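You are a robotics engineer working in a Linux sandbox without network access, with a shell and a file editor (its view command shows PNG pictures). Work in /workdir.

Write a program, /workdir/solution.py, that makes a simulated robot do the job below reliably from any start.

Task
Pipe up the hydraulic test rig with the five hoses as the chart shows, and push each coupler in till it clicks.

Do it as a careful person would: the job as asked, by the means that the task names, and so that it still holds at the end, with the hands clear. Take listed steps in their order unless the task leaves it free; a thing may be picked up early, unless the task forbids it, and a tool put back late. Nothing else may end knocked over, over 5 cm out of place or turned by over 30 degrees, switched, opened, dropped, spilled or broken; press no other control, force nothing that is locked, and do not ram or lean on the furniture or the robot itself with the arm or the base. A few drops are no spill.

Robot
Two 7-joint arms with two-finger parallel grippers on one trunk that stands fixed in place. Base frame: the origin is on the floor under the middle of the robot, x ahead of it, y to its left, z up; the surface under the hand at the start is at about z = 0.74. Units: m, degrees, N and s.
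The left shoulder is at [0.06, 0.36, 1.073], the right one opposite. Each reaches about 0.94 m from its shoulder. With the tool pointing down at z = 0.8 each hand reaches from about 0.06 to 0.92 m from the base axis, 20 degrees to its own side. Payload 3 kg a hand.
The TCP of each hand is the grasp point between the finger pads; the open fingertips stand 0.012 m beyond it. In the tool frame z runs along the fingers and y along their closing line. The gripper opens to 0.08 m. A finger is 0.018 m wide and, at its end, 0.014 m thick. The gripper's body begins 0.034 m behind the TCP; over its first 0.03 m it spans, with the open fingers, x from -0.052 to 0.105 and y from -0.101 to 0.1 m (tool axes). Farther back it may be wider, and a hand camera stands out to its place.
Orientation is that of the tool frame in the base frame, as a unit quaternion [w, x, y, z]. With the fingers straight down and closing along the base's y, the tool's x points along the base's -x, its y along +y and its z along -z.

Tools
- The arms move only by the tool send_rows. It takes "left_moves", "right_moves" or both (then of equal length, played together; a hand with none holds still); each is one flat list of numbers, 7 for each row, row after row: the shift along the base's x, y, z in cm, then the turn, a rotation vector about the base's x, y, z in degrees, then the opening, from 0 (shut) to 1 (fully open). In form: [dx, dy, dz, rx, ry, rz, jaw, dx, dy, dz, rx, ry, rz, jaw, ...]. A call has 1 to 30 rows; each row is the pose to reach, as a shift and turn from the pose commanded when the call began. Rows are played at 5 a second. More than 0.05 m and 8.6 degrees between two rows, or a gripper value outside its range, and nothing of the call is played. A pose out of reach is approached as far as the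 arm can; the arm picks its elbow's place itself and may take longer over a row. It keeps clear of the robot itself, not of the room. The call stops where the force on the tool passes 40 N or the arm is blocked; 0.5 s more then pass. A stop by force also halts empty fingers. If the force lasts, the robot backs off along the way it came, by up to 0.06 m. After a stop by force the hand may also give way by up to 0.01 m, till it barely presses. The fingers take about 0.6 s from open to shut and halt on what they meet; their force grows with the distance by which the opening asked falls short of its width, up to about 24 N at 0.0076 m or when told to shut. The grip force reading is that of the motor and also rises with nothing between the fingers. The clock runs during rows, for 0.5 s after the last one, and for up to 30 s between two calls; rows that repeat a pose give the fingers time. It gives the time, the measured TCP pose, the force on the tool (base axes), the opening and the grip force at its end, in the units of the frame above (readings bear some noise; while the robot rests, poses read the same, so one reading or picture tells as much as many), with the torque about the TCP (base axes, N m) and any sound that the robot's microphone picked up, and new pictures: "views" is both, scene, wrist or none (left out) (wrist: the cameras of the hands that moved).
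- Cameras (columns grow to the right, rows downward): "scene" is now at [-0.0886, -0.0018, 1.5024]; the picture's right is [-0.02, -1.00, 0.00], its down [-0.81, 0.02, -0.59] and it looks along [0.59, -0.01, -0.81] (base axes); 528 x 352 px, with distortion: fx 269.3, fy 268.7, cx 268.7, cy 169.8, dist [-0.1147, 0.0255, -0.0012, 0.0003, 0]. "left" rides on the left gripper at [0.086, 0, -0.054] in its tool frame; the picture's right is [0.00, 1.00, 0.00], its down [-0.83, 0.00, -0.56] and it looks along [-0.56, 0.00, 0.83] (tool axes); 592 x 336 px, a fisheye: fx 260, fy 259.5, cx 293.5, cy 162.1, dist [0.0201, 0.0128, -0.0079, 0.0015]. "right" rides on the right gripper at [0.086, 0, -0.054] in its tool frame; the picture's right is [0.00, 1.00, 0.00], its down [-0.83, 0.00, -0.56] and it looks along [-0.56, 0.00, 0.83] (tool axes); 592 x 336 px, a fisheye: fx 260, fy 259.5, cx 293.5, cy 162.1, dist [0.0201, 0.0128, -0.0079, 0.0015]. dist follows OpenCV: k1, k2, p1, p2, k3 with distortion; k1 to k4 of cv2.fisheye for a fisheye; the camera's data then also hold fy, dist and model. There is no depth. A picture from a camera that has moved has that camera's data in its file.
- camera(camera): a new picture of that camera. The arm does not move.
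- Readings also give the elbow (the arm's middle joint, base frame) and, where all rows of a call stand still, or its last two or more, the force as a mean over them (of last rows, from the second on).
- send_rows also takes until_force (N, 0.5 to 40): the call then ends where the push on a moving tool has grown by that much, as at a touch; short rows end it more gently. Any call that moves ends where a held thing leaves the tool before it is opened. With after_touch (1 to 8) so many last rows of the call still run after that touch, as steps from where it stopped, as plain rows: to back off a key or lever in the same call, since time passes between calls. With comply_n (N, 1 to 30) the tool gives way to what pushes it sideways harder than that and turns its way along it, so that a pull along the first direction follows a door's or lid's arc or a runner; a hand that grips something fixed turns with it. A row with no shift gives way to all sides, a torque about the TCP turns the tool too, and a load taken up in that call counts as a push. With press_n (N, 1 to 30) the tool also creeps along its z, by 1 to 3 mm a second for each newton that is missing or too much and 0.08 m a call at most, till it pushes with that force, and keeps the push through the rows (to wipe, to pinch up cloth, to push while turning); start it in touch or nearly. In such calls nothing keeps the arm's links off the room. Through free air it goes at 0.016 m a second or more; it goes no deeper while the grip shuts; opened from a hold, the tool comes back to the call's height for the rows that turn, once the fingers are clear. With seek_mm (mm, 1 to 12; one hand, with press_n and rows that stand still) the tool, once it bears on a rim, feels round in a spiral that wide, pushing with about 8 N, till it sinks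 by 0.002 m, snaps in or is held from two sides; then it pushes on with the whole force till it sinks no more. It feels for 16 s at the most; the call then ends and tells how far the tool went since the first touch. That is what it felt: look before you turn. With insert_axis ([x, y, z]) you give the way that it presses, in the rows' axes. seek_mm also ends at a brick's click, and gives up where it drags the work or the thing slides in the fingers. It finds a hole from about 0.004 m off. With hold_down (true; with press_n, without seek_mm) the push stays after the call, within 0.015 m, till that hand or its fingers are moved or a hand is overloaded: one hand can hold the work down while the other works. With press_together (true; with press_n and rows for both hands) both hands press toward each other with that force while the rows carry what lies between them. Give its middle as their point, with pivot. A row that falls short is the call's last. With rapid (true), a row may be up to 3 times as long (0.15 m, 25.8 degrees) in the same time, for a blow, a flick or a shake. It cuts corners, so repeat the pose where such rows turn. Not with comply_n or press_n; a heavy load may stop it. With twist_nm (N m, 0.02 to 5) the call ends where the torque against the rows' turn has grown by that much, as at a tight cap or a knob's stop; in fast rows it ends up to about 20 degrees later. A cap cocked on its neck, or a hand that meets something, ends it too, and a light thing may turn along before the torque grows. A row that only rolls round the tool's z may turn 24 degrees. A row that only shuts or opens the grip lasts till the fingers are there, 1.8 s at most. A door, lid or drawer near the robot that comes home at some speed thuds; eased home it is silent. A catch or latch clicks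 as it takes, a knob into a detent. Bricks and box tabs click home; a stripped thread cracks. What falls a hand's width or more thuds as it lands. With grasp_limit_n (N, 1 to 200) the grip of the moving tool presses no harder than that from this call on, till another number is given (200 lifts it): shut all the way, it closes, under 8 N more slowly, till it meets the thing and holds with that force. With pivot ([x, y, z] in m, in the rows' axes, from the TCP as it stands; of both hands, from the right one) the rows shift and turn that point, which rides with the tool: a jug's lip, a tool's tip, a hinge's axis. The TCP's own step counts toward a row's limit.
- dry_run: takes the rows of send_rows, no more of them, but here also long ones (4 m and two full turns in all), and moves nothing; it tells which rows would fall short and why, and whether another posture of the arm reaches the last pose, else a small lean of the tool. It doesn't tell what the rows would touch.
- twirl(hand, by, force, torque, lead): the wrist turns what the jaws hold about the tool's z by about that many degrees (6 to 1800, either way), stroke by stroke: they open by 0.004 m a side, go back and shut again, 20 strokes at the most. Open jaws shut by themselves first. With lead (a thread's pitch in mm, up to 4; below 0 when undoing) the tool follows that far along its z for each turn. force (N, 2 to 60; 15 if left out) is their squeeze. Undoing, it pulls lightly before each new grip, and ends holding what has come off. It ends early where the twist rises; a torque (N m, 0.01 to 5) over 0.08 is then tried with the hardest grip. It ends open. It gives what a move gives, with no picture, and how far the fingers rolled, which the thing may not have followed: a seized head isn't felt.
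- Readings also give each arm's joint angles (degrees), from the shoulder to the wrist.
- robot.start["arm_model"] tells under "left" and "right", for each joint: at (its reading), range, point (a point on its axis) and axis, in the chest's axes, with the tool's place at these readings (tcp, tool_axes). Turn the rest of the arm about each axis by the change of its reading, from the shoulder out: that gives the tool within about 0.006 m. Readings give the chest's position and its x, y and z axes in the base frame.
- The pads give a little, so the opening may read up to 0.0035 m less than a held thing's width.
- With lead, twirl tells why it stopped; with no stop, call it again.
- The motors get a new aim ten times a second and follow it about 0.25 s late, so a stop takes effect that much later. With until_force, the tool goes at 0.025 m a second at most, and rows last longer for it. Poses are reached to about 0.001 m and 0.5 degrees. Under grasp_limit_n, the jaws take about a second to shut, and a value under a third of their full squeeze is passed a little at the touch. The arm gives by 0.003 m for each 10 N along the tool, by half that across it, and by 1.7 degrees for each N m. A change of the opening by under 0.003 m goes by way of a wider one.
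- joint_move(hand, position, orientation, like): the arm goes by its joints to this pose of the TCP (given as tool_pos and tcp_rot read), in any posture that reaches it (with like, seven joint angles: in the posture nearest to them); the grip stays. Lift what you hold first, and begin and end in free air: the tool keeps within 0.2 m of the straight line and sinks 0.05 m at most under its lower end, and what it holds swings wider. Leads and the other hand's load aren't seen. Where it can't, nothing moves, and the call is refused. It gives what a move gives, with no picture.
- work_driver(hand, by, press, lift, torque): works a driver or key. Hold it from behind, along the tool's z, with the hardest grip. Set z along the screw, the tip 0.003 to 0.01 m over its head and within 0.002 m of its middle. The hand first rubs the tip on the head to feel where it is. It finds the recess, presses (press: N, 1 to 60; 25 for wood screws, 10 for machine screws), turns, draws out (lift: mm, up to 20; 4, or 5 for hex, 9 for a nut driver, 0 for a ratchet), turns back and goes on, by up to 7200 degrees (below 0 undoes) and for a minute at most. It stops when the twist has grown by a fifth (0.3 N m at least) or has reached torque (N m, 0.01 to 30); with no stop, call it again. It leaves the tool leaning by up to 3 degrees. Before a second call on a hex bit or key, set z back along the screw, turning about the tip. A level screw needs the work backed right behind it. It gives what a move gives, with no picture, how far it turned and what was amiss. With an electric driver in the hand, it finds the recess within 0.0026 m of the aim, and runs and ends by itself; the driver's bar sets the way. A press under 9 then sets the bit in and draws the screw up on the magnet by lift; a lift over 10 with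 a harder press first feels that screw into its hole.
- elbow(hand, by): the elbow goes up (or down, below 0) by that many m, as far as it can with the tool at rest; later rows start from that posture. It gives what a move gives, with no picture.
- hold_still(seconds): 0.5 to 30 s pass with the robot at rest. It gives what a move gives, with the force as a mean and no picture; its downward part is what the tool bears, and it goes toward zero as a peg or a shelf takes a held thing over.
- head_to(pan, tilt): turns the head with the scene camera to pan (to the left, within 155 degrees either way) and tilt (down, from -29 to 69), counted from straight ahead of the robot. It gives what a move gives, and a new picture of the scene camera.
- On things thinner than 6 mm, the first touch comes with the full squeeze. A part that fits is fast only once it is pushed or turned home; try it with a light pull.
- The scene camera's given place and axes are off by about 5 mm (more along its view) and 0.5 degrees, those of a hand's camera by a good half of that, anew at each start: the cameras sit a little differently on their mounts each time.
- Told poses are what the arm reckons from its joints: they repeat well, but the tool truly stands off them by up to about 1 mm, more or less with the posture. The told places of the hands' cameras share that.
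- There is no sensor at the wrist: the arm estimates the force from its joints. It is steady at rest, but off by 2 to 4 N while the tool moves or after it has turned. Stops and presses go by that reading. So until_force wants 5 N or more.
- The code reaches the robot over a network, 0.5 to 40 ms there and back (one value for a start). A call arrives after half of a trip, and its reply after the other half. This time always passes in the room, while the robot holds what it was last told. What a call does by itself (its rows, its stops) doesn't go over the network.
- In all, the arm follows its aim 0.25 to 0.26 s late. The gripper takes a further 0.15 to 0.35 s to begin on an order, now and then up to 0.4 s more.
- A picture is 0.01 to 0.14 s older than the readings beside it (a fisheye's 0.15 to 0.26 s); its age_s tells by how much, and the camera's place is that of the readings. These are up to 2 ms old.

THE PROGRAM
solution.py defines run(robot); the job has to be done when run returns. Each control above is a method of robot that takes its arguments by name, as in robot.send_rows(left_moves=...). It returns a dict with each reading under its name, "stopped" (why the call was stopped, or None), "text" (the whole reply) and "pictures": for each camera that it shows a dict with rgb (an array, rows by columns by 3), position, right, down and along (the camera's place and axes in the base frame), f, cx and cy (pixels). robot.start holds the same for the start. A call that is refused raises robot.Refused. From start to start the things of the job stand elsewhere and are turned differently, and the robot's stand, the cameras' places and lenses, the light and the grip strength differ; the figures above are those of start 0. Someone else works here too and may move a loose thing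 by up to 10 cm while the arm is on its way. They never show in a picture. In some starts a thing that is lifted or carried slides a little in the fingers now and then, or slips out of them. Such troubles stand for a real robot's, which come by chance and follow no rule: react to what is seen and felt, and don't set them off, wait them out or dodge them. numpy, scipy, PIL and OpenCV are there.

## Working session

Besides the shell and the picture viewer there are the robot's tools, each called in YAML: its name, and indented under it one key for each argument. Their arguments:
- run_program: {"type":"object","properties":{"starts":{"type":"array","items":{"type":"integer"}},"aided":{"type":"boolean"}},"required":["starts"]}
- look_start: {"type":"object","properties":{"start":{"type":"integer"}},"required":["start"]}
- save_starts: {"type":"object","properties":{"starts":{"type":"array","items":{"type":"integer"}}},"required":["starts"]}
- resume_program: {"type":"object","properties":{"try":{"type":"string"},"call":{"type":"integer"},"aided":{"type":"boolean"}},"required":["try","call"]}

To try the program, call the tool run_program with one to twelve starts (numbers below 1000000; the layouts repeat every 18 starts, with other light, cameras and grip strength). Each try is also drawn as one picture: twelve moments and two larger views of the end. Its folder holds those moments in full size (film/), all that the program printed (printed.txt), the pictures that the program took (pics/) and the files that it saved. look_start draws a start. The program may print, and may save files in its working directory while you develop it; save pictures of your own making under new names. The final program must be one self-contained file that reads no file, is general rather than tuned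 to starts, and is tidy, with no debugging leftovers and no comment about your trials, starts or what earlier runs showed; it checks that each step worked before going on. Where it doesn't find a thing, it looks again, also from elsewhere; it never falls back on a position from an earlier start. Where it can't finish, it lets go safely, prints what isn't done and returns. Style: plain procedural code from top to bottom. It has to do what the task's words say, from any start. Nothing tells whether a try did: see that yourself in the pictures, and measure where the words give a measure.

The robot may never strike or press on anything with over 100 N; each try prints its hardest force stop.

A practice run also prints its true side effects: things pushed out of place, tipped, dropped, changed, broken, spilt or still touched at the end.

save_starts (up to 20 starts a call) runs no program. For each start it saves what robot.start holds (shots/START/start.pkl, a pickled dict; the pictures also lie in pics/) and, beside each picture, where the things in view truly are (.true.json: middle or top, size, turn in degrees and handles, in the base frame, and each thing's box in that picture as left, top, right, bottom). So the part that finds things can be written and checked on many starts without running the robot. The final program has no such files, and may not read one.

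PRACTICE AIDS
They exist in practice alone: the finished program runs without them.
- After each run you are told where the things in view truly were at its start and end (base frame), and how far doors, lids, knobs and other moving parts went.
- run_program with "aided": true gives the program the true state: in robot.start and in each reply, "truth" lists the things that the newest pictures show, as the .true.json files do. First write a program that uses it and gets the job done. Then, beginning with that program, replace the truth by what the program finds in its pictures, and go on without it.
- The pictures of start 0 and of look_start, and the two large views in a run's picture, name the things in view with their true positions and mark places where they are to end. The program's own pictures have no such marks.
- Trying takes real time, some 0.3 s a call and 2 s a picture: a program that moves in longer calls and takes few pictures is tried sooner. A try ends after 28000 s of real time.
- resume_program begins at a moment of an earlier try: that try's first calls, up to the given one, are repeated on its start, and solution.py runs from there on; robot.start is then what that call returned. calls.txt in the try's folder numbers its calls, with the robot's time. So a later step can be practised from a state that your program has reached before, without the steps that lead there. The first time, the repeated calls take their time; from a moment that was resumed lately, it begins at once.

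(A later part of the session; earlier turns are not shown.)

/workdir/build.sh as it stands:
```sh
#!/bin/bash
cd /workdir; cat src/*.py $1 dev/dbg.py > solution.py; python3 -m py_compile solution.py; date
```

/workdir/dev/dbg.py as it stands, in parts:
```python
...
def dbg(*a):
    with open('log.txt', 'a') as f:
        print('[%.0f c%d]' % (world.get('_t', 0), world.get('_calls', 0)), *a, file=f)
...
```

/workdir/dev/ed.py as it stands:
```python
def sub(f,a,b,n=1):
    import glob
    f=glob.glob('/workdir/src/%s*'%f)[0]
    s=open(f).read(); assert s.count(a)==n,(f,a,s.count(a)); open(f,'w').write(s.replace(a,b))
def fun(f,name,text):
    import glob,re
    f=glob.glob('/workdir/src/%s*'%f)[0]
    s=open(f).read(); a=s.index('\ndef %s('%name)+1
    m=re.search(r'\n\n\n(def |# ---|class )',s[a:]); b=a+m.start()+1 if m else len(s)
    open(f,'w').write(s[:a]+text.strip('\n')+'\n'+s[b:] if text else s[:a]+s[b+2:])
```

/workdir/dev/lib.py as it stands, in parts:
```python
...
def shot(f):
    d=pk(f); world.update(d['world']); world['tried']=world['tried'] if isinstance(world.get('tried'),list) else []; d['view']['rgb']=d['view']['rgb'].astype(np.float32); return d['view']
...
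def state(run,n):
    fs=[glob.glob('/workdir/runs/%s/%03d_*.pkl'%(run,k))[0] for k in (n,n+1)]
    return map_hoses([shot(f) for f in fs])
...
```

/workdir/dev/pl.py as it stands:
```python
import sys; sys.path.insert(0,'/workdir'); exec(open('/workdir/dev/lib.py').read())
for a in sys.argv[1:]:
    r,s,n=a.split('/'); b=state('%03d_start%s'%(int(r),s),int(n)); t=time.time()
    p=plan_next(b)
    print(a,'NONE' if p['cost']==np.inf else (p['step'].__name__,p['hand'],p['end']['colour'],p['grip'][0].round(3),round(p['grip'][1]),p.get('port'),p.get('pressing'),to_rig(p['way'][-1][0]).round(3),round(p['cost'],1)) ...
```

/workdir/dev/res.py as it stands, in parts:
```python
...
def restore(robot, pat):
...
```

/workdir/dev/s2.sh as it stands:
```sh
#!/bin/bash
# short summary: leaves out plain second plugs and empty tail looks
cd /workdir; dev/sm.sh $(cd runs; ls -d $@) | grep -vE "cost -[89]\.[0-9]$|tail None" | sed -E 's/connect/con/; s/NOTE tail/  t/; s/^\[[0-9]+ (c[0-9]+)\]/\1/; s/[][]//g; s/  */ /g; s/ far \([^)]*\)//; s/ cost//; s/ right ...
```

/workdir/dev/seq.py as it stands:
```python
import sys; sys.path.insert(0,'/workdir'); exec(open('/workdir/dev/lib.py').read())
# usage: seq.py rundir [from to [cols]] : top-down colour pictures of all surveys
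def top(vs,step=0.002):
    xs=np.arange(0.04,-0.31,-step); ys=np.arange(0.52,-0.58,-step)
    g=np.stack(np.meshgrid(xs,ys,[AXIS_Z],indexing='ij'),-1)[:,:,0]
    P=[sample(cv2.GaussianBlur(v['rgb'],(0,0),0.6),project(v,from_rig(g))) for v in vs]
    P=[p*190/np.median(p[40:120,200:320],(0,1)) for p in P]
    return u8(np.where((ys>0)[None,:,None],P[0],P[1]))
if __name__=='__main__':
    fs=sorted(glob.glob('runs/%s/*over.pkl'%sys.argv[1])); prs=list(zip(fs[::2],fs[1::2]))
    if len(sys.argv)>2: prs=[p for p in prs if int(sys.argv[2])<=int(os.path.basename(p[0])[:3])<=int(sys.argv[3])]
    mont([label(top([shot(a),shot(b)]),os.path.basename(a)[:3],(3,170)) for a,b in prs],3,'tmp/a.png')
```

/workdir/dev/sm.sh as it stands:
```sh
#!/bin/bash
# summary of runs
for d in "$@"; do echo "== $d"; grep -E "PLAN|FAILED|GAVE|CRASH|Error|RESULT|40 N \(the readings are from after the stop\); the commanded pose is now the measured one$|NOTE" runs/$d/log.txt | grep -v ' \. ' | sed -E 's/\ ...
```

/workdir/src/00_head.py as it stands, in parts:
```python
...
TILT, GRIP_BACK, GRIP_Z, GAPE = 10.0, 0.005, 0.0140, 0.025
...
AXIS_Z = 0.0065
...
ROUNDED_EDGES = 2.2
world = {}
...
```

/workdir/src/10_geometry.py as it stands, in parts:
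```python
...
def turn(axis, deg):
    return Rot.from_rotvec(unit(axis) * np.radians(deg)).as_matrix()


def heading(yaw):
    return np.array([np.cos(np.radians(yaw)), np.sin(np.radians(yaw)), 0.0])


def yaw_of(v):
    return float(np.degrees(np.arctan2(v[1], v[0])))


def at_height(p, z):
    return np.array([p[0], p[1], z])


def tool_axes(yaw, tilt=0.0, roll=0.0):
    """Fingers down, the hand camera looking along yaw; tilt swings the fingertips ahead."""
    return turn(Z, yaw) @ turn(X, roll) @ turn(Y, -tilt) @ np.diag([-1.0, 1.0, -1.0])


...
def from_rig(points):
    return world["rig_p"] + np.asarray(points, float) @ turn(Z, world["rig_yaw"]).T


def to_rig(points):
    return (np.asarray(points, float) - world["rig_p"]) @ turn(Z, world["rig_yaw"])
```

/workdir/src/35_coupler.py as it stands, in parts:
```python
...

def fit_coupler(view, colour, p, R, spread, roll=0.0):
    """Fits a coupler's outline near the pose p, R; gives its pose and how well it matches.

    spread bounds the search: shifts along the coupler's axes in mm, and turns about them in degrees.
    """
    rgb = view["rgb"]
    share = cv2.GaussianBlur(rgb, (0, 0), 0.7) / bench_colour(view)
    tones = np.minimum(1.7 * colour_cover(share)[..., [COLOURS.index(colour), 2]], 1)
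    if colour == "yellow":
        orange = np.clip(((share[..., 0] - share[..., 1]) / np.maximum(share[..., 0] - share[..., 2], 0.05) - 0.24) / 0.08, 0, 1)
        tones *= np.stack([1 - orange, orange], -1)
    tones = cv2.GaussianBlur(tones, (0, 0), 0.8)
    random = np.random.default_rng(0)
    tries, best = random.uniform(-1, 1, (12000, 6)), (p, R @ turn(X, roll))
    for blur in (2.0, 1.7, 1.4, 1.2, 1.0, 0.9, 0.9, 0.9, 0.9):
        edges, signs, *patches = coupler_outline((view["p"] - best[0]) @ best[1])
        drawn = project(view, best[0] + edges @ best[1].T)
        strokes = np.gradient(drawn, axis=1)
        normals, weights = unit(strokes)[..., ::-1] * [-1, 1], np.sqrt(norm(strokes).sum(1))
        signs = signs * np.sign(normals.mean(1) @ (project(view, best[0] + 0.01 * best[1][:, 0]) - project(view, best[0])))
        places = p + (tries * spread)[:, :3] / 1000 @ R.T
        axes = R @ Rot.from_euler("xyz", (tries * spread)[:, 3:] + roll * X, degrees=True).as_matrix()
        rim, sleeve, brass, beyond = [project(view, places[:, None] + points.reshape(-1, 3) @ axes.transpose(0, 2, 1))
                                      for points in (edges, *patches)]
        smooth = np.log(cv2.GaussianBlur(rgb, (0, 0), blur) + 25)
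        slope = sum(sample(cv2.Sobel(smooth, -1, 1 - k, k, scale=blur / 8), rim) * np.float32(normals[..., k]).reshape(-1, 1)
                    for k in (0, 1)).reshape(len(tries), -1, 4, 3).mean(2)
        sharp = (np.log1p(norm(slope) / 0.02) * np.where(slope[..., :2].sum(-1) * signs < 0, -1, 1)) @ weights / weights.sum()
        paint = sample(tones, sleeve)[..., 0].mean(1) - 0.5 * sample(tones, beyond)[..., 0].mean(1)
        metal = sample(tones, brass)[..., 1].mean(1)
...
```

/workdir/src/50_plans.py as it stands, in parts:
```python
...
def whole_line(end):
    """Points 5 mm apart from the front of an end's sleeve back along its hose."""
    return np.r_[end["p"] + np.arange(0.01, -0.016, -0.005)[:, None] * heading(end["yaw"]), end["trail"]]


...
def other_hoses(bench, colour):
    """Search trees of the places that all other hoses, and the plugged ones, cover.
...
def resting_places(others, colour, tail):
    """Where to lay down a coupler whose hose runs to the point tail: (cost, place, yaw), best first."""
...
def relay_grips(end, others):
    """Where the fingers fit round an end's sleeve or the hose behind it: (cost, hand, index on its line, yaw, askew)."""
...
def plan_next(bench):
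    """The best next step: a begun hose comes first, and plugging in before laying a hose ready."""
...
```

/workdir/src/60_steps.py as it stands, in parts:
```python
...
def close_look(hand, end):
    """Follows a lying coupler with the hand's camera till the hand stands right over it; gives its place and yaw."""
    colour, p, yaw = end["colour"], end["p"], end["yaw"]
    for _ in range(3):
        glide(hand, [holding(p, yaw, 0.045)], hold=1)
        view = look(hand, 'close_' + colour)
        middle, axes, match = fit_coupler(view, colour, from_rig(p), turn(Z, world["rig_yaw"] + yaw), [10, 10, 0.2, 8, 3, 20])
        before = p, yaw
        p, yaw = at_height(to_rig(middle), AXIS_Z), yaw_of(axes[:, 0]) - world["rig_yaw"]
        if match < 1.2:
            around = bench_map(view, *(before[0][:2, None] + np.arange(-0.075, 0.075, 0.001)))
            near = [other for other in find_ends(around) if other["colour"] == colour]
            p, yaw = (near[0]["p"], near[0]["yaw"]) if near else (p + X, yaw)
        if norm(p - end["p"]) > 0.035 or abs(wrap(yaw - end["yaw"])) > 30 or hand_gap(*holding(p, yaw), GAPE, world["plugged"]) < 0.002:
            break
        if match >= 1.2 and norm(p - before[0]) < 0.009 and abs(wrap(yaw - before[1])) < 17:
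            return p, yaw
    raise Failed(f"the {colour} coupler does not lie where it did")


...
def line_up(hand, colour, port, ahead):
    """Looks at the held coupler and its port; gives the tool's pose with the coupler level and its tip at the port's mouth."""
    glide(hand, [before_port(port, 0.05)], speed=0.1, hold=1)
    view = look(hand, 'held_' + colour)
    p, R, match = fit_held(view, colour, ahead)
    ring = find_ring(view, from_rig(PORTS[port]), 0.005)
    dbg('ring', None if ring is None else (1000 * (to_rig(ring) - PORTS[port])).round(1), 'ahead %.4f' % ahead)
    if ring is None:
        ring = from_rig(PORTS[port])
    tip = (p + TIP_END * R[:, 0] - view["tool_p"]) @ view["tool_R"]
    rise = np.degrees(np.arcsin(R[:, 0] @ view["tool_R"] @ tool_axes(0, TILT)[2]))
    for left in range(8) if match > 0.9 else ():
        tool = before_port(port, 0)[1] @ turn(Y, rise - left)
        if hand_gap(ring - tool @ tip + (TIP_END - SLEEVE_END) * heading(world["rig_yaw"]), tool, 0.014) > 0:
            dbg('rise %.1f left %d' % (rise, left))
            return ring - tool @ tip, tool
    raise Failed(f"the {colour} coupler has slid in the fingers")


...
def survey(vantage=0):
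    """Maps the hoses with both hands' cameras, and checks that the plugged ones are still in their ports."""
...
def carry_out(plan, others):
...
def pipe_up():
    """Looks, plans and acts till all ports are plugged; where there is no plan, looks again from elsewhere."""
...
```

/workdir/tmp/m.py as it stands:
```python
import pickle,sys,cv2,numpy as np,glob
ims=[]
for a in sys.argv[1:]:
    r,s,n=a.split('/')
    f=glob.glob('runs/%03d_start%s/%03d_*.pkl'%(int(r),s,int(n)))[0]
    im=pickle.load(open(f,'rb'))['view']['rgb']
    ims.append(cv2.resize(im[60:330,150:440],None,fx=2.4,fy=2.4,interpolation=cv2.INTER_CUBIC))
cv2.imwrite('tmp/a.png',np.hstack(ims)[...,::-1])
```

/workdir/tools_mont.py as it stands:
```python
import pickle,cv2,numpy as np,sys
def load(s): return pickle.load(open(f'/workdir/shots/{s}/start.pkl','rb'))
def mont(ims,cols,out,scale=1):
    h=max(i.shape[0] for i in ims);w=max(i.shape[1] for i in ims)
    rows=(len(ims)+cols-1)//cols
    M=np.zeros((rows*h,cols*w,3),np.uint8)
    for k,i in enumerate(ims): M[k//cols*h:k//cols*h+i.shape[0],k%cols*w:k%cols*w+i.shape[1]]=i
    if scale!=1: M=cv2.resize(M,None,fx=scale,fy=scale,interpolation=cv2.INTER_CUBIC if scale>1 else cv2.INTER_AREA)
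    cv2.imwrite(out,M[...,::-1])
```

View /workdir/tmp/a.png

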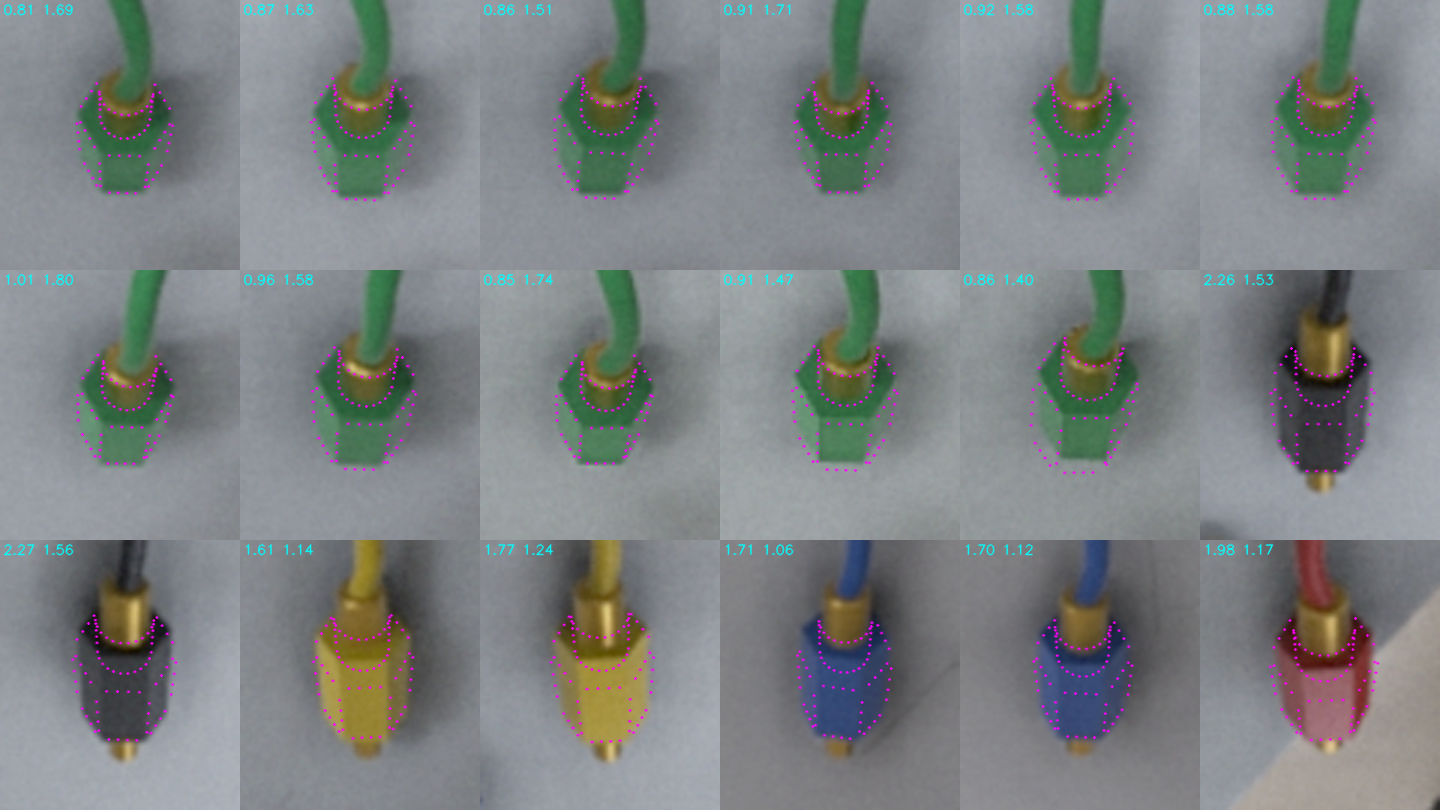

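```bash
cd /workdir && cp -r src tmp/src_025 && cat > tmp/e.py <<'E'
exec(open('dev/ed.py').read())
sub('35','''def fit_coupler(view, colour, p, R, spread, roll=0.0):
    """Fits a coupler's outline near the pose p, R; gives its pose and how well it matches.

    spread bounds the search: shifts along the coupler's axes in mm, and turns about them in degrees.
''','''def fit_coupler(view, colour, p, R, spread, roll=0.0, droop=0.0):
    """Fits a coupler's outline near the pose p, R, rolled and drooping so; gives its pose and how well it matches.

    spread bounds the search: shifts along the axes R in mm, and turns about them in degrees.
''')
sub('35','(p, R @ turn(X, roll))','(p, R @ turn(Y, droop) @ turn(X, roll))')
sub('35','(tries * spread)[:, 3:] + roll * X,','(tries * spread)[:, 3:] + [roll, droop, 0.0],')
fun('35','fit_held','''
def fit_lying(view, colour, p, yaw):
    """The place and yaw of a coupler that lies flat on the bench or rests on its tip, and how well it matches."""
    fits = [fit_coupler(view, colour, from_rig(p + raised * Z), turn(Z, world["rig_yaw"] + yaw), [10, 10, 0.2, 8, 3, 20], 0.0, droop)
            for droop, raised in ((0.0, 0.0), (22.0, 0.0035))]
    middle, axes, match = max(fits, key=lambda fit: fit[2])
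    return at_height(to_rig(middle), AXIS_Z), yaw_of(axes[:, 0]) - world["rig_yaw"], match


def fit_held(view, colour, ahead):
    """The pose of a coupler that is held that far ahead of the TCP; a narrow grip bears on its flats."""
    R, roll = view["tool_R"] @ tool_axes(0, TILT).T, 30.0 * (view["width"] < 0.0127)
    p = view["tool_p"] + R @ [ahead, 0.0, AXIS_Z - GRIP_Z - 0.001]
    level = fit_coupler(view, colour, p, R, [0.3, 1.5, 6, 8, 10, 0.5], roll)
    sloping = max([fit_coupler(view, colour, p, R, [2, 1.5, 6, 8, 10, 0.5], roll, droop) for droop in (-22.0, 22.0)],
                  key=lambda fit: fit[2])
    p, axes, match = sloping if sloping[2] > level[2] + 0.15 else level
    return p, turn(R[:, 1], -ROUNDED_EDGES) @ axes, match
''')
sub('60','''        middle, axes, match = fit_coupler(view, colour, from_rig(p), turn(Z, world["rig_yaw"] + yaw), [10, 10, 0.2, 8, 3, 20])
        before = p, yaw
        p, yaw = at_height(to_rig(middle), AXIS_Z), yaw_of(axes[:, 0]) - world["rig_yaw"]
''','''        before = p, yaw
        p, yaw, match = fit_lying(view, colour, p, yaw)
''')
E
python3 tmp/e.py; cat > tmp/t.py <<'E'
exec(open('dev/lib.py').read())
import re
from multiprocessing import Pool
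def job(d):
    L=open(d+'/log.txt').read(); out=[]
    for m in re.finditer(r'pic (\d+) held_(\w+) \w+\n(?:.*\n){1,2}.*ahead ([-\d.]+)\n(.*)',L):
        v=shot(glob.glob('%s/%03d_*.pkl'%(d,int(m[1])))[0]); t=time.time()
        p,R,match=fit_held(v,m[2],float(m[3]))
        rise=np.degrees(np.arcsin(R[:,0]@v['tool_R']@tool_axes(0,TILT)[2]))
        o=re.search(r'rise ([-\d.]+)',m[4])
        if not o or abs(float(o[1])-rise)>2.5 or abs(rise)>9 or match<1.15: out.append('%s %s %s old %s new %.1f match %.2f %.1fs'%(d[5:],m[1],m[2],o and o[1],rise,match,time.time()-t))
    for f in sorted(glob.glob(d+'/*close_*.pkl')):
        v=shot(f); c=f[:-4].split('_')[-1]
        yaw=yaw_of(-v['tool_R'][:,0]); p=v['tool_p']+GRIP_BACK*heading(yaw); p[2]=world['rig_p'][2]+AXIS_Z
        a=fit_coupler(v,c,p,turn(Z,yaw),[10,10,.2,8,3,20]); b=fit_coupler(v,c,p+0.0035*Z,turn(Z,yaw),[10,10,.2,8,3,20],0,22)
        if b[2]>a[2]-0.15: out.append('   lying %s %.2f %.2f'%(f[5:],a[2],b[2]))
    return out
cv2.setNumThreads(1)
with Pool(2) as P:
    for r in P.imap(job,sorted(glob.glob('runs/02[3-5]_*'))):
        for l in r: print(l,flush=True)
E
time python3 tmp/t.py
```

```text
023_start37 11 blue old None new 7.3 match 1.68 0.9s
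023_start37 64 green old 10.1 new 10.0 match 1.49 0.9s
023_start41 12 blue old None new 13.3 match 0.09 1.0s
   lying 023_start44/040_close_green.pkl 0.85 1.75
   lying 023_start44/041_close_green.pkl 0.94 1.88
   lying 023_start44/042_close_green.pkl 0.91 1.89
   lying 023_start44/045_close_green.pkl 0.86 1.80
   lying 023_start44/046_close_green.pkl 0.86 1.90
   lying 023_start44/047_close_green.pkl 0.88 1.85
024_start52 37 yellow old 6.0 new 5.9 match 1.15 0.9s
025_start60 15 blue old None new 8.7 match 1.65 0.9s
   lying 025_start62/040_close_green.pkl 0.81 1.71
   lying 025_start62/041_close_green.pkl 0.91 1.80
   lying 025_start62/042_close_green.pkl 0.87 1.82
   lying 025_start62/045_close_green.pkl 0.85 1.74
   lying 025_start62/046_close_green.pkl 0.86 1.78
   lying 025_start62/047_close_green.pkl 0.86 1.79
   lying 025_start62/052_close_green.pkl 0.91 1.73
   lying 025_start62/053_close_green.pkl 0.87 1.81
   lying 025_start62/054_close_green.pkl 0.92 1.80
   lying 025_start62/057_close_green.pkl 0.89 1.76
   lying 025_start62/058_close_green.pkl 0.88 1.86
   lying 025_start62/059_close_green.pkl 0.91 1.84
   lying 025_start62/064_close_green.pkl 1.01 1.81
   lying 025_start62/065_close_green.pkl 0.98 1.85
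   lying 025_start62/066_close_green.pkl 0.96 1.86
real	4m44.823s
user	8m54.930s
sys	0m18.254s
```

```bash
cd /workdir && python3 tmp/m.py 23/41/12 23/37/11; grep -B8 -A3 "pic 12 held" runs/023_start41/log.txt | cut -c1-150; cat > tmp/x.py <<'E'
def run(robot):
    restore(robot, '025_start62/*over')
    bench = survey(); plan = plan_next(bench)
    carry_out(plan, other_hoses(bench, plan["end"]["colour"]))
    survey()
E
./build.sh "dev/res.py tmp/x.py"
```

```text
[46 c33] pic 11 held_blue left
[46 c33] fit blue [-0.1  0.  -6.4 -2.1  1.4  0.1] sharp 1.81 tone 0.98 0.63
[46 c33] ring [ 0.  -0.4 -0.3] ahead 0.0057
[46 c33] rise 0.8 left 0
[48 c34]    . send_ l [-30.5, 238.6, 63.7] F [-3.6, 2.4, -0.6] w 0.0116 40.5 q 19 24 -6 136 0 11 14 
[49 c35]    . send_ l [-24.1, 238.7, 63.6] F [-2.6, 3.2, -1.0] w 0.0 31.9 q 19 25 -6 135 0 11 14 STOP stopped in row 4 (left hand): the held thing lef
[49 c35] depth [ 1.3  0.2 -0. ] False the held thing left the tool; 
[50 c36]    . send_ l [-64.9, 239.2, 56.4] F [-1.6, 3.4, -0.8] w 0.0 32.3 q 21 22 -7 143 0 6 16 
[50 c37] pic 12 held_blue left
[50 c37] fit blue [ -0.    1.5  -5.5  -5.9 -10.6  -0. ] sharp 0.76 tone 0.11 0.12
[50 c37] fit blue [ 0.5  1.8  6.8 -3.2 -6.5 -0.1] sharp 1.02 tone 0.00 0.17
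[50 c37] ring None ahead 0.0057
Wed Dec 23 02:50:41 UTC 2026
```

View /workdir/tmp/a.png

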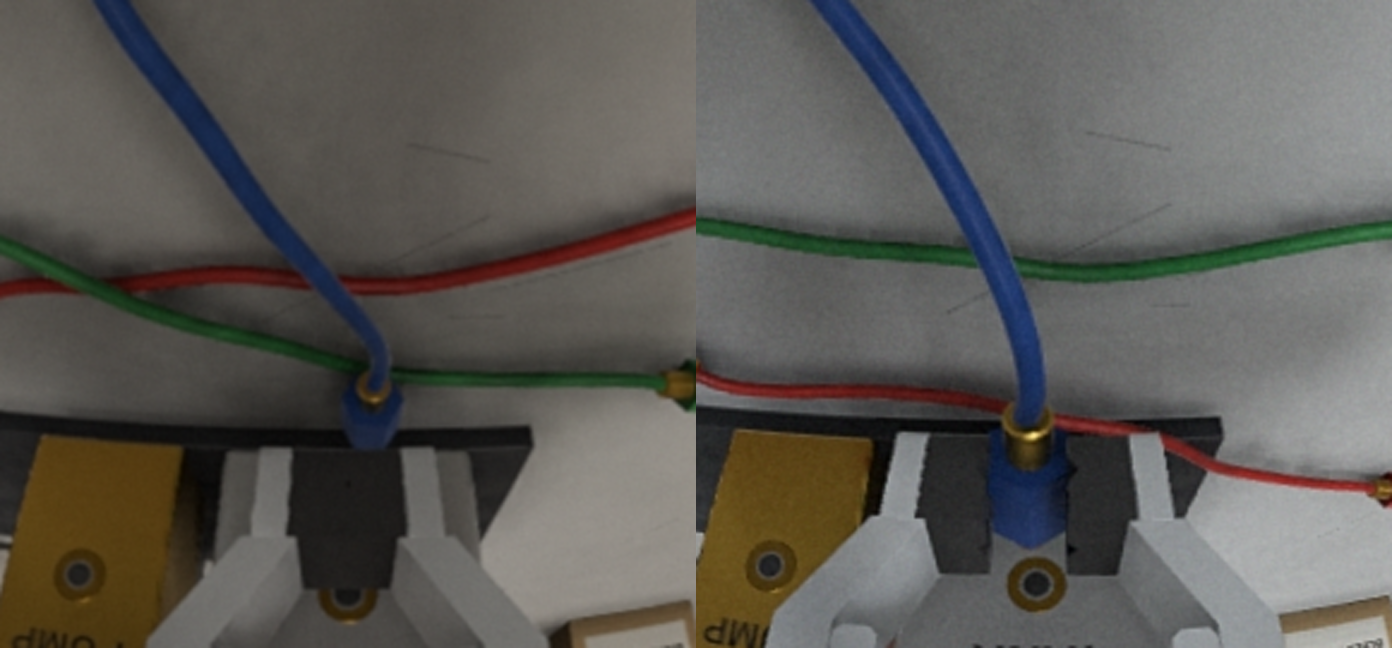

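resume_program:
  try: "025_start62"
  call: 190

```text
start 62: the program ran to its end; ended at 386 s after 27 calls; force stops 0; side effects: none; picture: runs/026_start62/film.png
truly, at the start (base frame, m): blue hose middle [0.362, 0.321, 0.744]; blue hose coupler middle [0.361, 0.471, 0.746], turned 53.0 degrees; blue hose coupler middle [0.363, 0.171, 0.746], turned 58.0 degrees; red hose middle [0.501, 0.283, 0.744]; red hose coupler middle [0.505, 0.423, 0.746], turned -41.0 degrees; red hose coupler middle [0.496, 0.143, 0.746], turned 44.0 degrees; yellow hose middle [0.479, -0.176, 0.744]; yellow hose coupler middle [0.475, -0.031, 0.746], turned 62.0 degrees; yellow hose coupler middle [0.483, -0.321, 0.746], turned 53.0 degrees; green hose middle [0.507, 0.383, 0.744]; green hose coupler middle [0.502, 0.538, 0.746], turned 65.0 degrees; green hose coupler middle [0.513, 0.229, 0.747], turned -84.0 degrees; black hose middle [0.37, -0.072, 0.744]; black hose coupler middle [0.347, 0.106, 0.746], turned 69.0 degrees; black hose coupler middle [0.393, -0.251, 0.746], turned 103.0 degrees; hose chart middle [0.821, -0.03, 0.873], turned -86.0 degrees
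truly, at the end (base frame, m): blue hose middle [0.481, 0.257, 0.777]; blue hose coupler middle [0.551, 0.18, 0.79], turned 135.0 degrees; blue hose coupler middle [0.551, 0.345, 0.79], turned -49.0 degrees; red hose middle [0.401, 0.109, 0.744]; red hose coupler middle [0.268, 0.114, 0.738], turned -130.0 degrees; red hose coupler middle [0.528, 0.162, 0.747], turned 43.0 degrees; yellow hose middle [0.484, 0.023, 0.777]; yellow hose coupler middle [0.551, 0.106, 0.79], turned 151.0 degrees; yellow hose coupler middle [0.55, -0.045, 0.79], turned -66.0 degrees; green hose middle [0.446, -0.034, 0.759]; green hose coupler middle [0.55, -0.115, 0.791], turned -167.0 degrees; green hose coupler middle [0.379, 0.102, 0.747], turned -168.0 degrees; black hose middle [0.488, -0.098, 0.773]; black hose coupler middle [0.551, -0.22, 0.79], turned 91.0 degrees; black hose coupler middle [0.551, 0.032, 0.79], turned 89.0 degrees; hose chart middle [0.821, -0.03, 0.873], turned -86.0 degrees
```

```bash
cd /workdir && grep -vE "joint|pic" runs/026_start62/log.txt | cut -c1-150; python3 dev/seq.py 026_start62; V=1 python3 dev/pl.py 26/62/6 2>&1 | tail -8
```

```text
[339 c190] restored (np.float64(0.5123105625617769), '/workdir/runs/025_start62/039_over.pkl')
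[341 c193] ENDS red(-250,144,132)2.5 red(-18,61,-30)2.0 gre(-189,-138,-69)2.3 gre(-116,99,21)1.8
[341 c193]   option red connect [-0.25   0.144] 132.0 right 1 cost 10.2
[341 c193]   option green connect [-0.189 -0.138] -69.0 right 8 cost 2.1
[341 c193] PLAN 1 connect right green [-0.189 -0.138] DOWN far [-0.16   0.001] cost 2.1
[350 c196]    . send_ r [-191.2, -133.3, 58.5] F [-0.6, -0.3, 0.6] w 0.033 0.1 q 110 34 -54 140 39 31 94 
[350 c197] fit green [7.2 1.5 0.  6.8 1.9 5.2] sharp 1.43 tone 0.67 0.54
[350 c197] fit green [-2.2  0.   0.  -0.6  0.9 -0.7] sharp 1.96 tone 0.86 0.91
[352 c198]    . send_ r [-191.5, -131.5, 29.9] F [-0.4, 0.8, -3.8] w 0.033 0.1 q 105 38 -47 138 43 29 92 
[354 c199]    . send_ r [-191.4, -131.7, 14.1] F [0.4, -0.2, 2.3] w 0.033 0.0 q 103 40 -44 137 45 28 91 
[356 c200]    . send_ r [-191.4, -131.6, 14.2] F [0.5, 0.7, 2.5] w 0.0137 43.2 q 103 40 -44 137 45 28 91 
[360 c201]    . send_ r [-54.8, 111.3, 241.3] F [3.3, -0.6, 4.3] w 0.0137 43.0 q 88 43 -45 84 24 58 41 
[365 c202]    . send_ r [-85.2, -222.8, 106.2] F [1.8, -1.3, 3.5] w 0.0137 42.8 q 59 14 -22 144 67 12 -24 
[365 c203] NOTE tail None
[366 c204]    . send_ r [-65.0, -220.7, 56.6] F [1.7, -1.8, 6.1] w 0.0137 42.7 q 74 29 -35 138 46 14 -1 
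[366 c205] fit green [ 0.   0.1  4.4  3.1 11.2  0. ] sharp 1.55 tone 0.62 0.62
[366 c205] fit green [-0.2  0.   1.4  1.8  1.7  0. ] sharp 1.36 tone 0.48 0.18
[366 c205] fit green [ 0.6  0.2  2.7  2.9  0.  -0. ] sharp 1.49 tone 0.83 0.71
[366 c205] ring [0.  0.4 0.5] ahead 0.0059
[366 c205] rise -19.8 left 0
[368 c206]    . send_ r [-33.1, -220.7, 53.3] F [-0.5, -0.9, 6.1] w 0.0137 42.9 q 53 33 -10 137 53 -19 -9 
[373 c207]    . send_ r [-19.5, -221.4, 52.3] F [-0.3, -1.8, 4.9] w 0.0137 43.1 q 53 34 -12 135 53 -17 -10 STOP stopped in row 19 (right hand): it san
[373 c207] depth [ 8.6 -0.6 -0.5] True : it sank and bears again, or 
[374 c208]    . send_ r [-19.9, -221.4, 52.3] F [-1.0, 0.3, 0.2] w 0.0137 43.1 q 53 34 -12 135 53 -17 -9 STOP stopped in row 3 (right hand): the force
[374 c208] pull [-0.4  0.   0. ]
[375 c209]    . send_ r [-19.9, -221.4, 52.3] F [-1.2, 0.5, -0.2] w 0.0137 42.6 q 53 34 -12 135 53 -17 -9 
[376 c210]    . send_ r [-18.8, -221.2, 52.3] F [0.0, 0.4, -0.6] w 0.0216 0.2 q 53 34 -12 135 53 -17 -10 
[378 c211]    . send_ r [-38.1, -221.2, 78.0] F [0.3, 0.2, -0.6] w 0.0216 0.1 q 61 30 -18 139 57 -15 -12 
[379 c212]    . send_ r [-78.4, -221.5, 188.3] F [2.1, -0.3, -1.0] w 0.0216 0.1 q 125 29 -80 150 54 8 -1 
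[384 c214]    . send_ r [-80.5, -259.6, 260.0] F [0.9, -1.4, -2.1] w 0.0 33.4 q 29 3 -6 124 9 74 19 
[386 c217] ENDS red(-32,55,39)2.2 gre(-182,-3,108)2.1
  option green relay [-0.182 -0.003] 108.0 left None cost 33.7
  option red relay [-0.032  0.055] 39.0 left None cost 11.2
26/62/6 ('relay', 'left', 'red', array([-0.09 ,  0.028,  0.006]), 21, None, None, array([-0.184,  0.154,  0.029]), np.float64(11.2)) 3s
```

View /workdir/tmp/a.png

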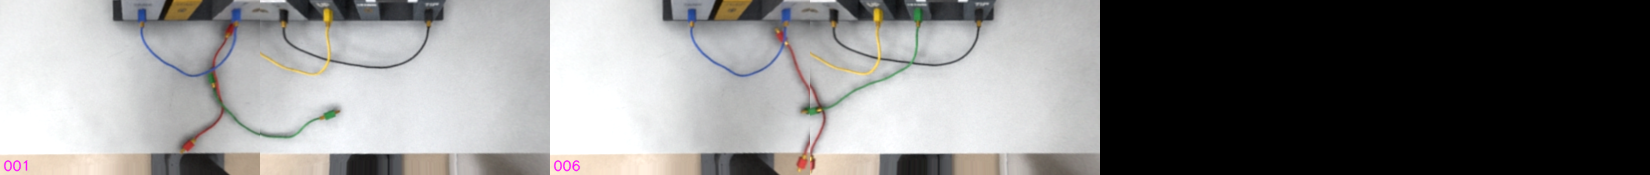

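```bash
cd /workdir && cat > tmp/e.py <<'E'
exec(open('dev/ed.py').read())
sub('35','''    p, axes, match = sloping if sloping[2] > level[2] + 0.15 else level
''','''    doubt = 0.15 if abs(level[1][:, 0] @ R[:, 2]) < 0.15 else 0.0
    p, axes, match = sloping if sloping[2] > level[2] + doubt else level
''')
E
python3 tmp/e.py; cat > tmp/x.py <<'E'
def run(robot):
    restore(robot, '025_start62/*over')
    pipe_up()
    dbg('RESULT', world['plugged'])
E
./build.sh "dev/res.py tmp/x.py"
```

```text
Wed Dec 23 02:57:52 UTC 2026
```

resume_program:
  try: "025_start62"
  call: 190

```text
start 62: the program ran to its end; ended at 459 s after 71 calls; force stops 0; side effects: red hose a on the floor; picture: runs/027_start62/film.png
truly, at the start (base frame, m): blue hose middle [0.362, 0.321, 0.744]; blue hose coupler middle [0.361, 0.471, 0.746], turned 53.0 degrees; blue hose coupler middle [0.363, 0.171, 0.746], turned 58.0 degrees; red hose middle [0.501, 0.283, 0.744]; red hose coupler middle [0.505, 0.423, 0.746], turned -41.0 degrees; red hose coupler middle [0.496, 0.143, 0.746], turned 44.0 degrees; yellow hose middle [0.479, -0.176, 0.744]; yellow hose coupler middle [0.475, -0.031, 0.746], turned 62.0 degrees; yellow hose coupler middle [0.483, -0.321, 0.746], turned 53.0 degrees; green hose middle [0.507, 0.383, 0.744]; green hose coupler middle [0.502, 0.538, 0.746], turned 65.0 degrees; green hose coupler middle [0.513, 0.229, 0.747], turned -84.0 degrees; black hose middle [0.37, -0.072, 0.744]; black hose coupler middle [0.347, 0.106, 0.746], turned 69.0 degrees; black hose coupler middle [0.393, -0.251, 0.746], turned 103.0 degrees; hose chart middle [0.821, -0.03, 0.873], turned -86.0 degrees
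truly, at the end (base frame, m): blue hose middle [0.481, 0.257, 0.777]; blue hose coupler middle [0.551, 0.18, 0.79], turned 134.0 degrees; blue hose coupler middle [0.551, 0.345, 0.79], turned -51.0 degrees; yellow hose middle [0.484, 0.023, 0.775]; yellow hose coupler middle [0.551, 0.106, 0.79], turned 146.0 degrees; yellow hose coupler middle [0.55, -0.045, 0.79], turned -73.0 degrees; green hose middle [0.486, -0.031, 0.778]; green hose coupler middle [0.551, -0.115, 0.79], turned -177.0 degrees; green hose coupler middle [0.551, 0.069, 0.79], turned 89.0 degrees; black hose middle [0.487, -0.098, 0.772]; black hose coupler middle [0.551, -0.22, 0.79], turned 91.0 degrees; black hose coupler middle [0.551, 0.032, 0.79], turned 90.0 degrees; hose chart middle [0.821, -0.03, 0.873], turned -86.0 degrees
```

```bash
cd /workdir && dev/s2.sh 027_start62; python3 dev/seq.py 027_start62
```

```text
== 027_start62
c193 1 con R green -.189 -.139 DOWN 2.1
c239 10 relay R red -.026 .059 at -126,85,-5 11.9
c261 RESULT {0, 2, 4, 5, 6, 7, 8, 9}
```

View /workdir/tmp/a.png

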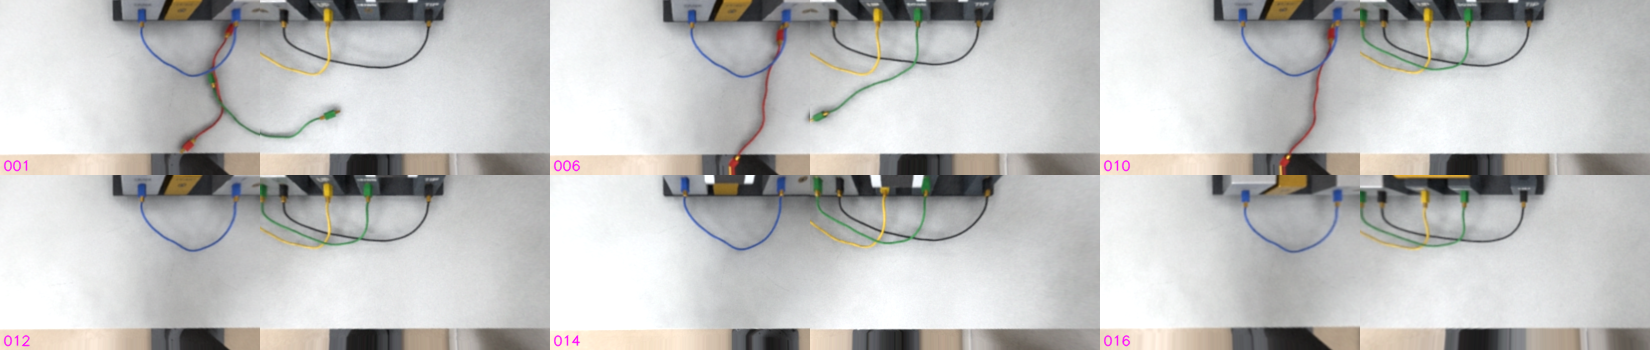

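```bash
cd /workdir && awk '/PLAN 10/,/pic 12/' runs/027_start62/log.txt | cut -c1-170; cat dev/pl.py; cat > tmp/t.py <<'E'
exec(open('dev/lib.py').read())
b=state('027_start62',10); e=b['ends'][0]; print((1000*whole_line(e)[::3,:2]).round().tolist(), whole_line(e)[-1])
o=other_hoses(b,'red')
print([(round(c,1),p[:2].round(2),y) for c,p,y in resting_places(o,'red',whole_line(e)[-1])[:6]])
print([(round(g[0],1),*g[1:3],round(g[3])) for g in relay_grips(e,o)[:20]])
E
python3 tmp/t.py; ls runs/027_start62/film
```

```text
[420 c239] PLAN 10 relay right red [-0.026  0.059] at -126,85,-5 far [-0.264  0.141] cost 11.9
[425 c240]    . joint l [-100.7, 500.4, 280.9] F [-1.3, -1.0, 2.8] w 0.0 29.9 q -23 -5 -7 130 -6 63 -27 
[428 c241]    . joint r [-131.6, 86.8, 129.4] F [0.8, -1.0, -0.2] w 0.0 29.7 q 88 39 -35 103 26 42 48 
[429 c242]    . send_ r [-131.5, 86.4, 30.4] F [1.2, -1.9, -1.0] w 0.0319 0.0 q 84 49 -28 101 29 34 47 
[431 c243]    . send_ r [-131.9, 85.7, 14.5] F [-1.8, -1.3, 0.2] w 0.0319 0.1 q 87 52 -30 100 28 32 50 
[433 c244]    . send_ r [-131.7, 85.7, 14.6] F [-1.8, -0.5, 0.8] w 0.0025 42.8 q 87 52 -30 100 28 31 50 
[437 c245]    . send_ r [-195.9, -121.3, 29.1] F [-2.8, -0.2, -4.4] w 0.0025 42.5 q 103 36 -45 137 39 28 96 
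[438 c246]    . send_ r [-196.2, -121.3, 17.2] F [0.2, 1.0, 0.6] w 0.0025 43.1 q 101 38 -42 136 41 27 96 
[440 c247]    . send_ r [-196.2, -121.3, 17.2] F [0.8, 0.8, 0.1] w 0.0244 0.1 q 101 38 -42 136 41 27 96 
[442 c248]    . send_ r [-196.5, -121.3, 143.7] F [0.0, 0.9, 1.7] w 0.0244 0.1 q 128 26 -74 141 25 41 104  heard: thud, thud
[446 c249]    . joint r [-80.1, -259.8, 260.3] F [1.7, 0.4, 3.5] w 0.0244 0.1 q 28 3 -6 124 9 74 19 
[447 c250]    . send_ r [-79.9, -259.7, 260.3] F [0.9, 0.5, 2.6] w 0.0 29.5 q 28 3 -6 124 9 74 19 
[449 c251]    . joint l [-80.2, 260.7, 259.9] F [-2.0, -1.2, 0.4] w 0.0 30.3 q -8 -4 7 131 0 75 -1 
[449 c252] pic 12 over left
import sys; sys.path.insert(0,'/workdir'); exec(open('/workdir/dev/lib.py').read())
for a in sys.argv[1:]:
    r,s,n=a.split('/'); b=state('%03d_start%s'%(int(r),s),int(n)); t=time.time()
    p=plan_next(b)
    print(a,'NONE' if p['cost']==np.inf else (p['step'].__name__,p['hand'],p['end']['colour'],p['grip'][0].round(3),round(p['grip'][1]),p.get('port'),p.get('pressing'),to_rig(p['way'][-1][0]).round(3),round(p['cost'],1)),'%.0fs'%(time.time()-t))
[[-16.0, 58.0], [-31.0, 59.0], [-46.0, 61.0], [-61.0, 64.0], [-75.0, 70.0], [-88.0, 76.0], [-102.0, 81.0], [-117.0, 85.0], [-132.0, 86.0], [-146.0, 89.0], [-161.0, 91.0], [-176.0, 92.0], [-191.0, 92.0], [-206.0, 95.0], [-219.0, 102.0], [-231.0, 111.0], [-242.0, 121.0], [-253.0, 132.0], [-264.0, 141.0]] [-0.26417998  0.14125883  0.0065    ]
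[(np.float64(1.9), array([-0.16, -0.22]), -70.0), (np.float64(2.2), array([-0.16, -0.26]), -70.0), (np.float64(2.2), array([-0.18, -0.22]), -70.0), (np.float64(2.4), array([-0.16, -0.3 ]), -70.0), (np.float64(2.4), array([-0.18, -0.26]), -70.0), (np.float64(2.4), array([-0.21, -0.22]), -70.0)]
[(np.float64(4.2), 'left', 23, -6), (np.float64(4.2), 'right', 23, -6), (np.float64(4.3), 'left', 25, -8), (np.float64(4.3), 'right', 25, -8), (np.float64(4.4), 'left', 27, -10), (np.float64(4.4), 'right', 27, -10), (np.float64(4.7), 'left', 29, -8), (np.float64(4.7), 'right', 29, -8), (np.float64(4.9), 'left', 31, -4), (np.float64(4.9), 'right', 31, -4), (np.float64(4.9), 'left', 21, 21), (np.float64(4.9), 'right', 21, 21), (np.float64(5.0), 'left', 23, 24), (np.float64(5.0), 'right', 23, 24), (np.float64(5.1), 'left', 33, -1), (np.float64(5.1), 'right', 33, -1), (np.float64(5.2), 'left', 25, 22), (np.float64(5.2), 'right', 25, 22), (np.float64(5.4), 'left', 27, 20), (np.float64(5.4), 'right', 27, 20)]
00_339s.png
01_360s.png
02_360s.png
03_381s.png
04_381s.png
05_403s.png
06_403s.png
07_425s.png
08_425s.png
09_449s.png
10_449s.png
11_459s.png
```

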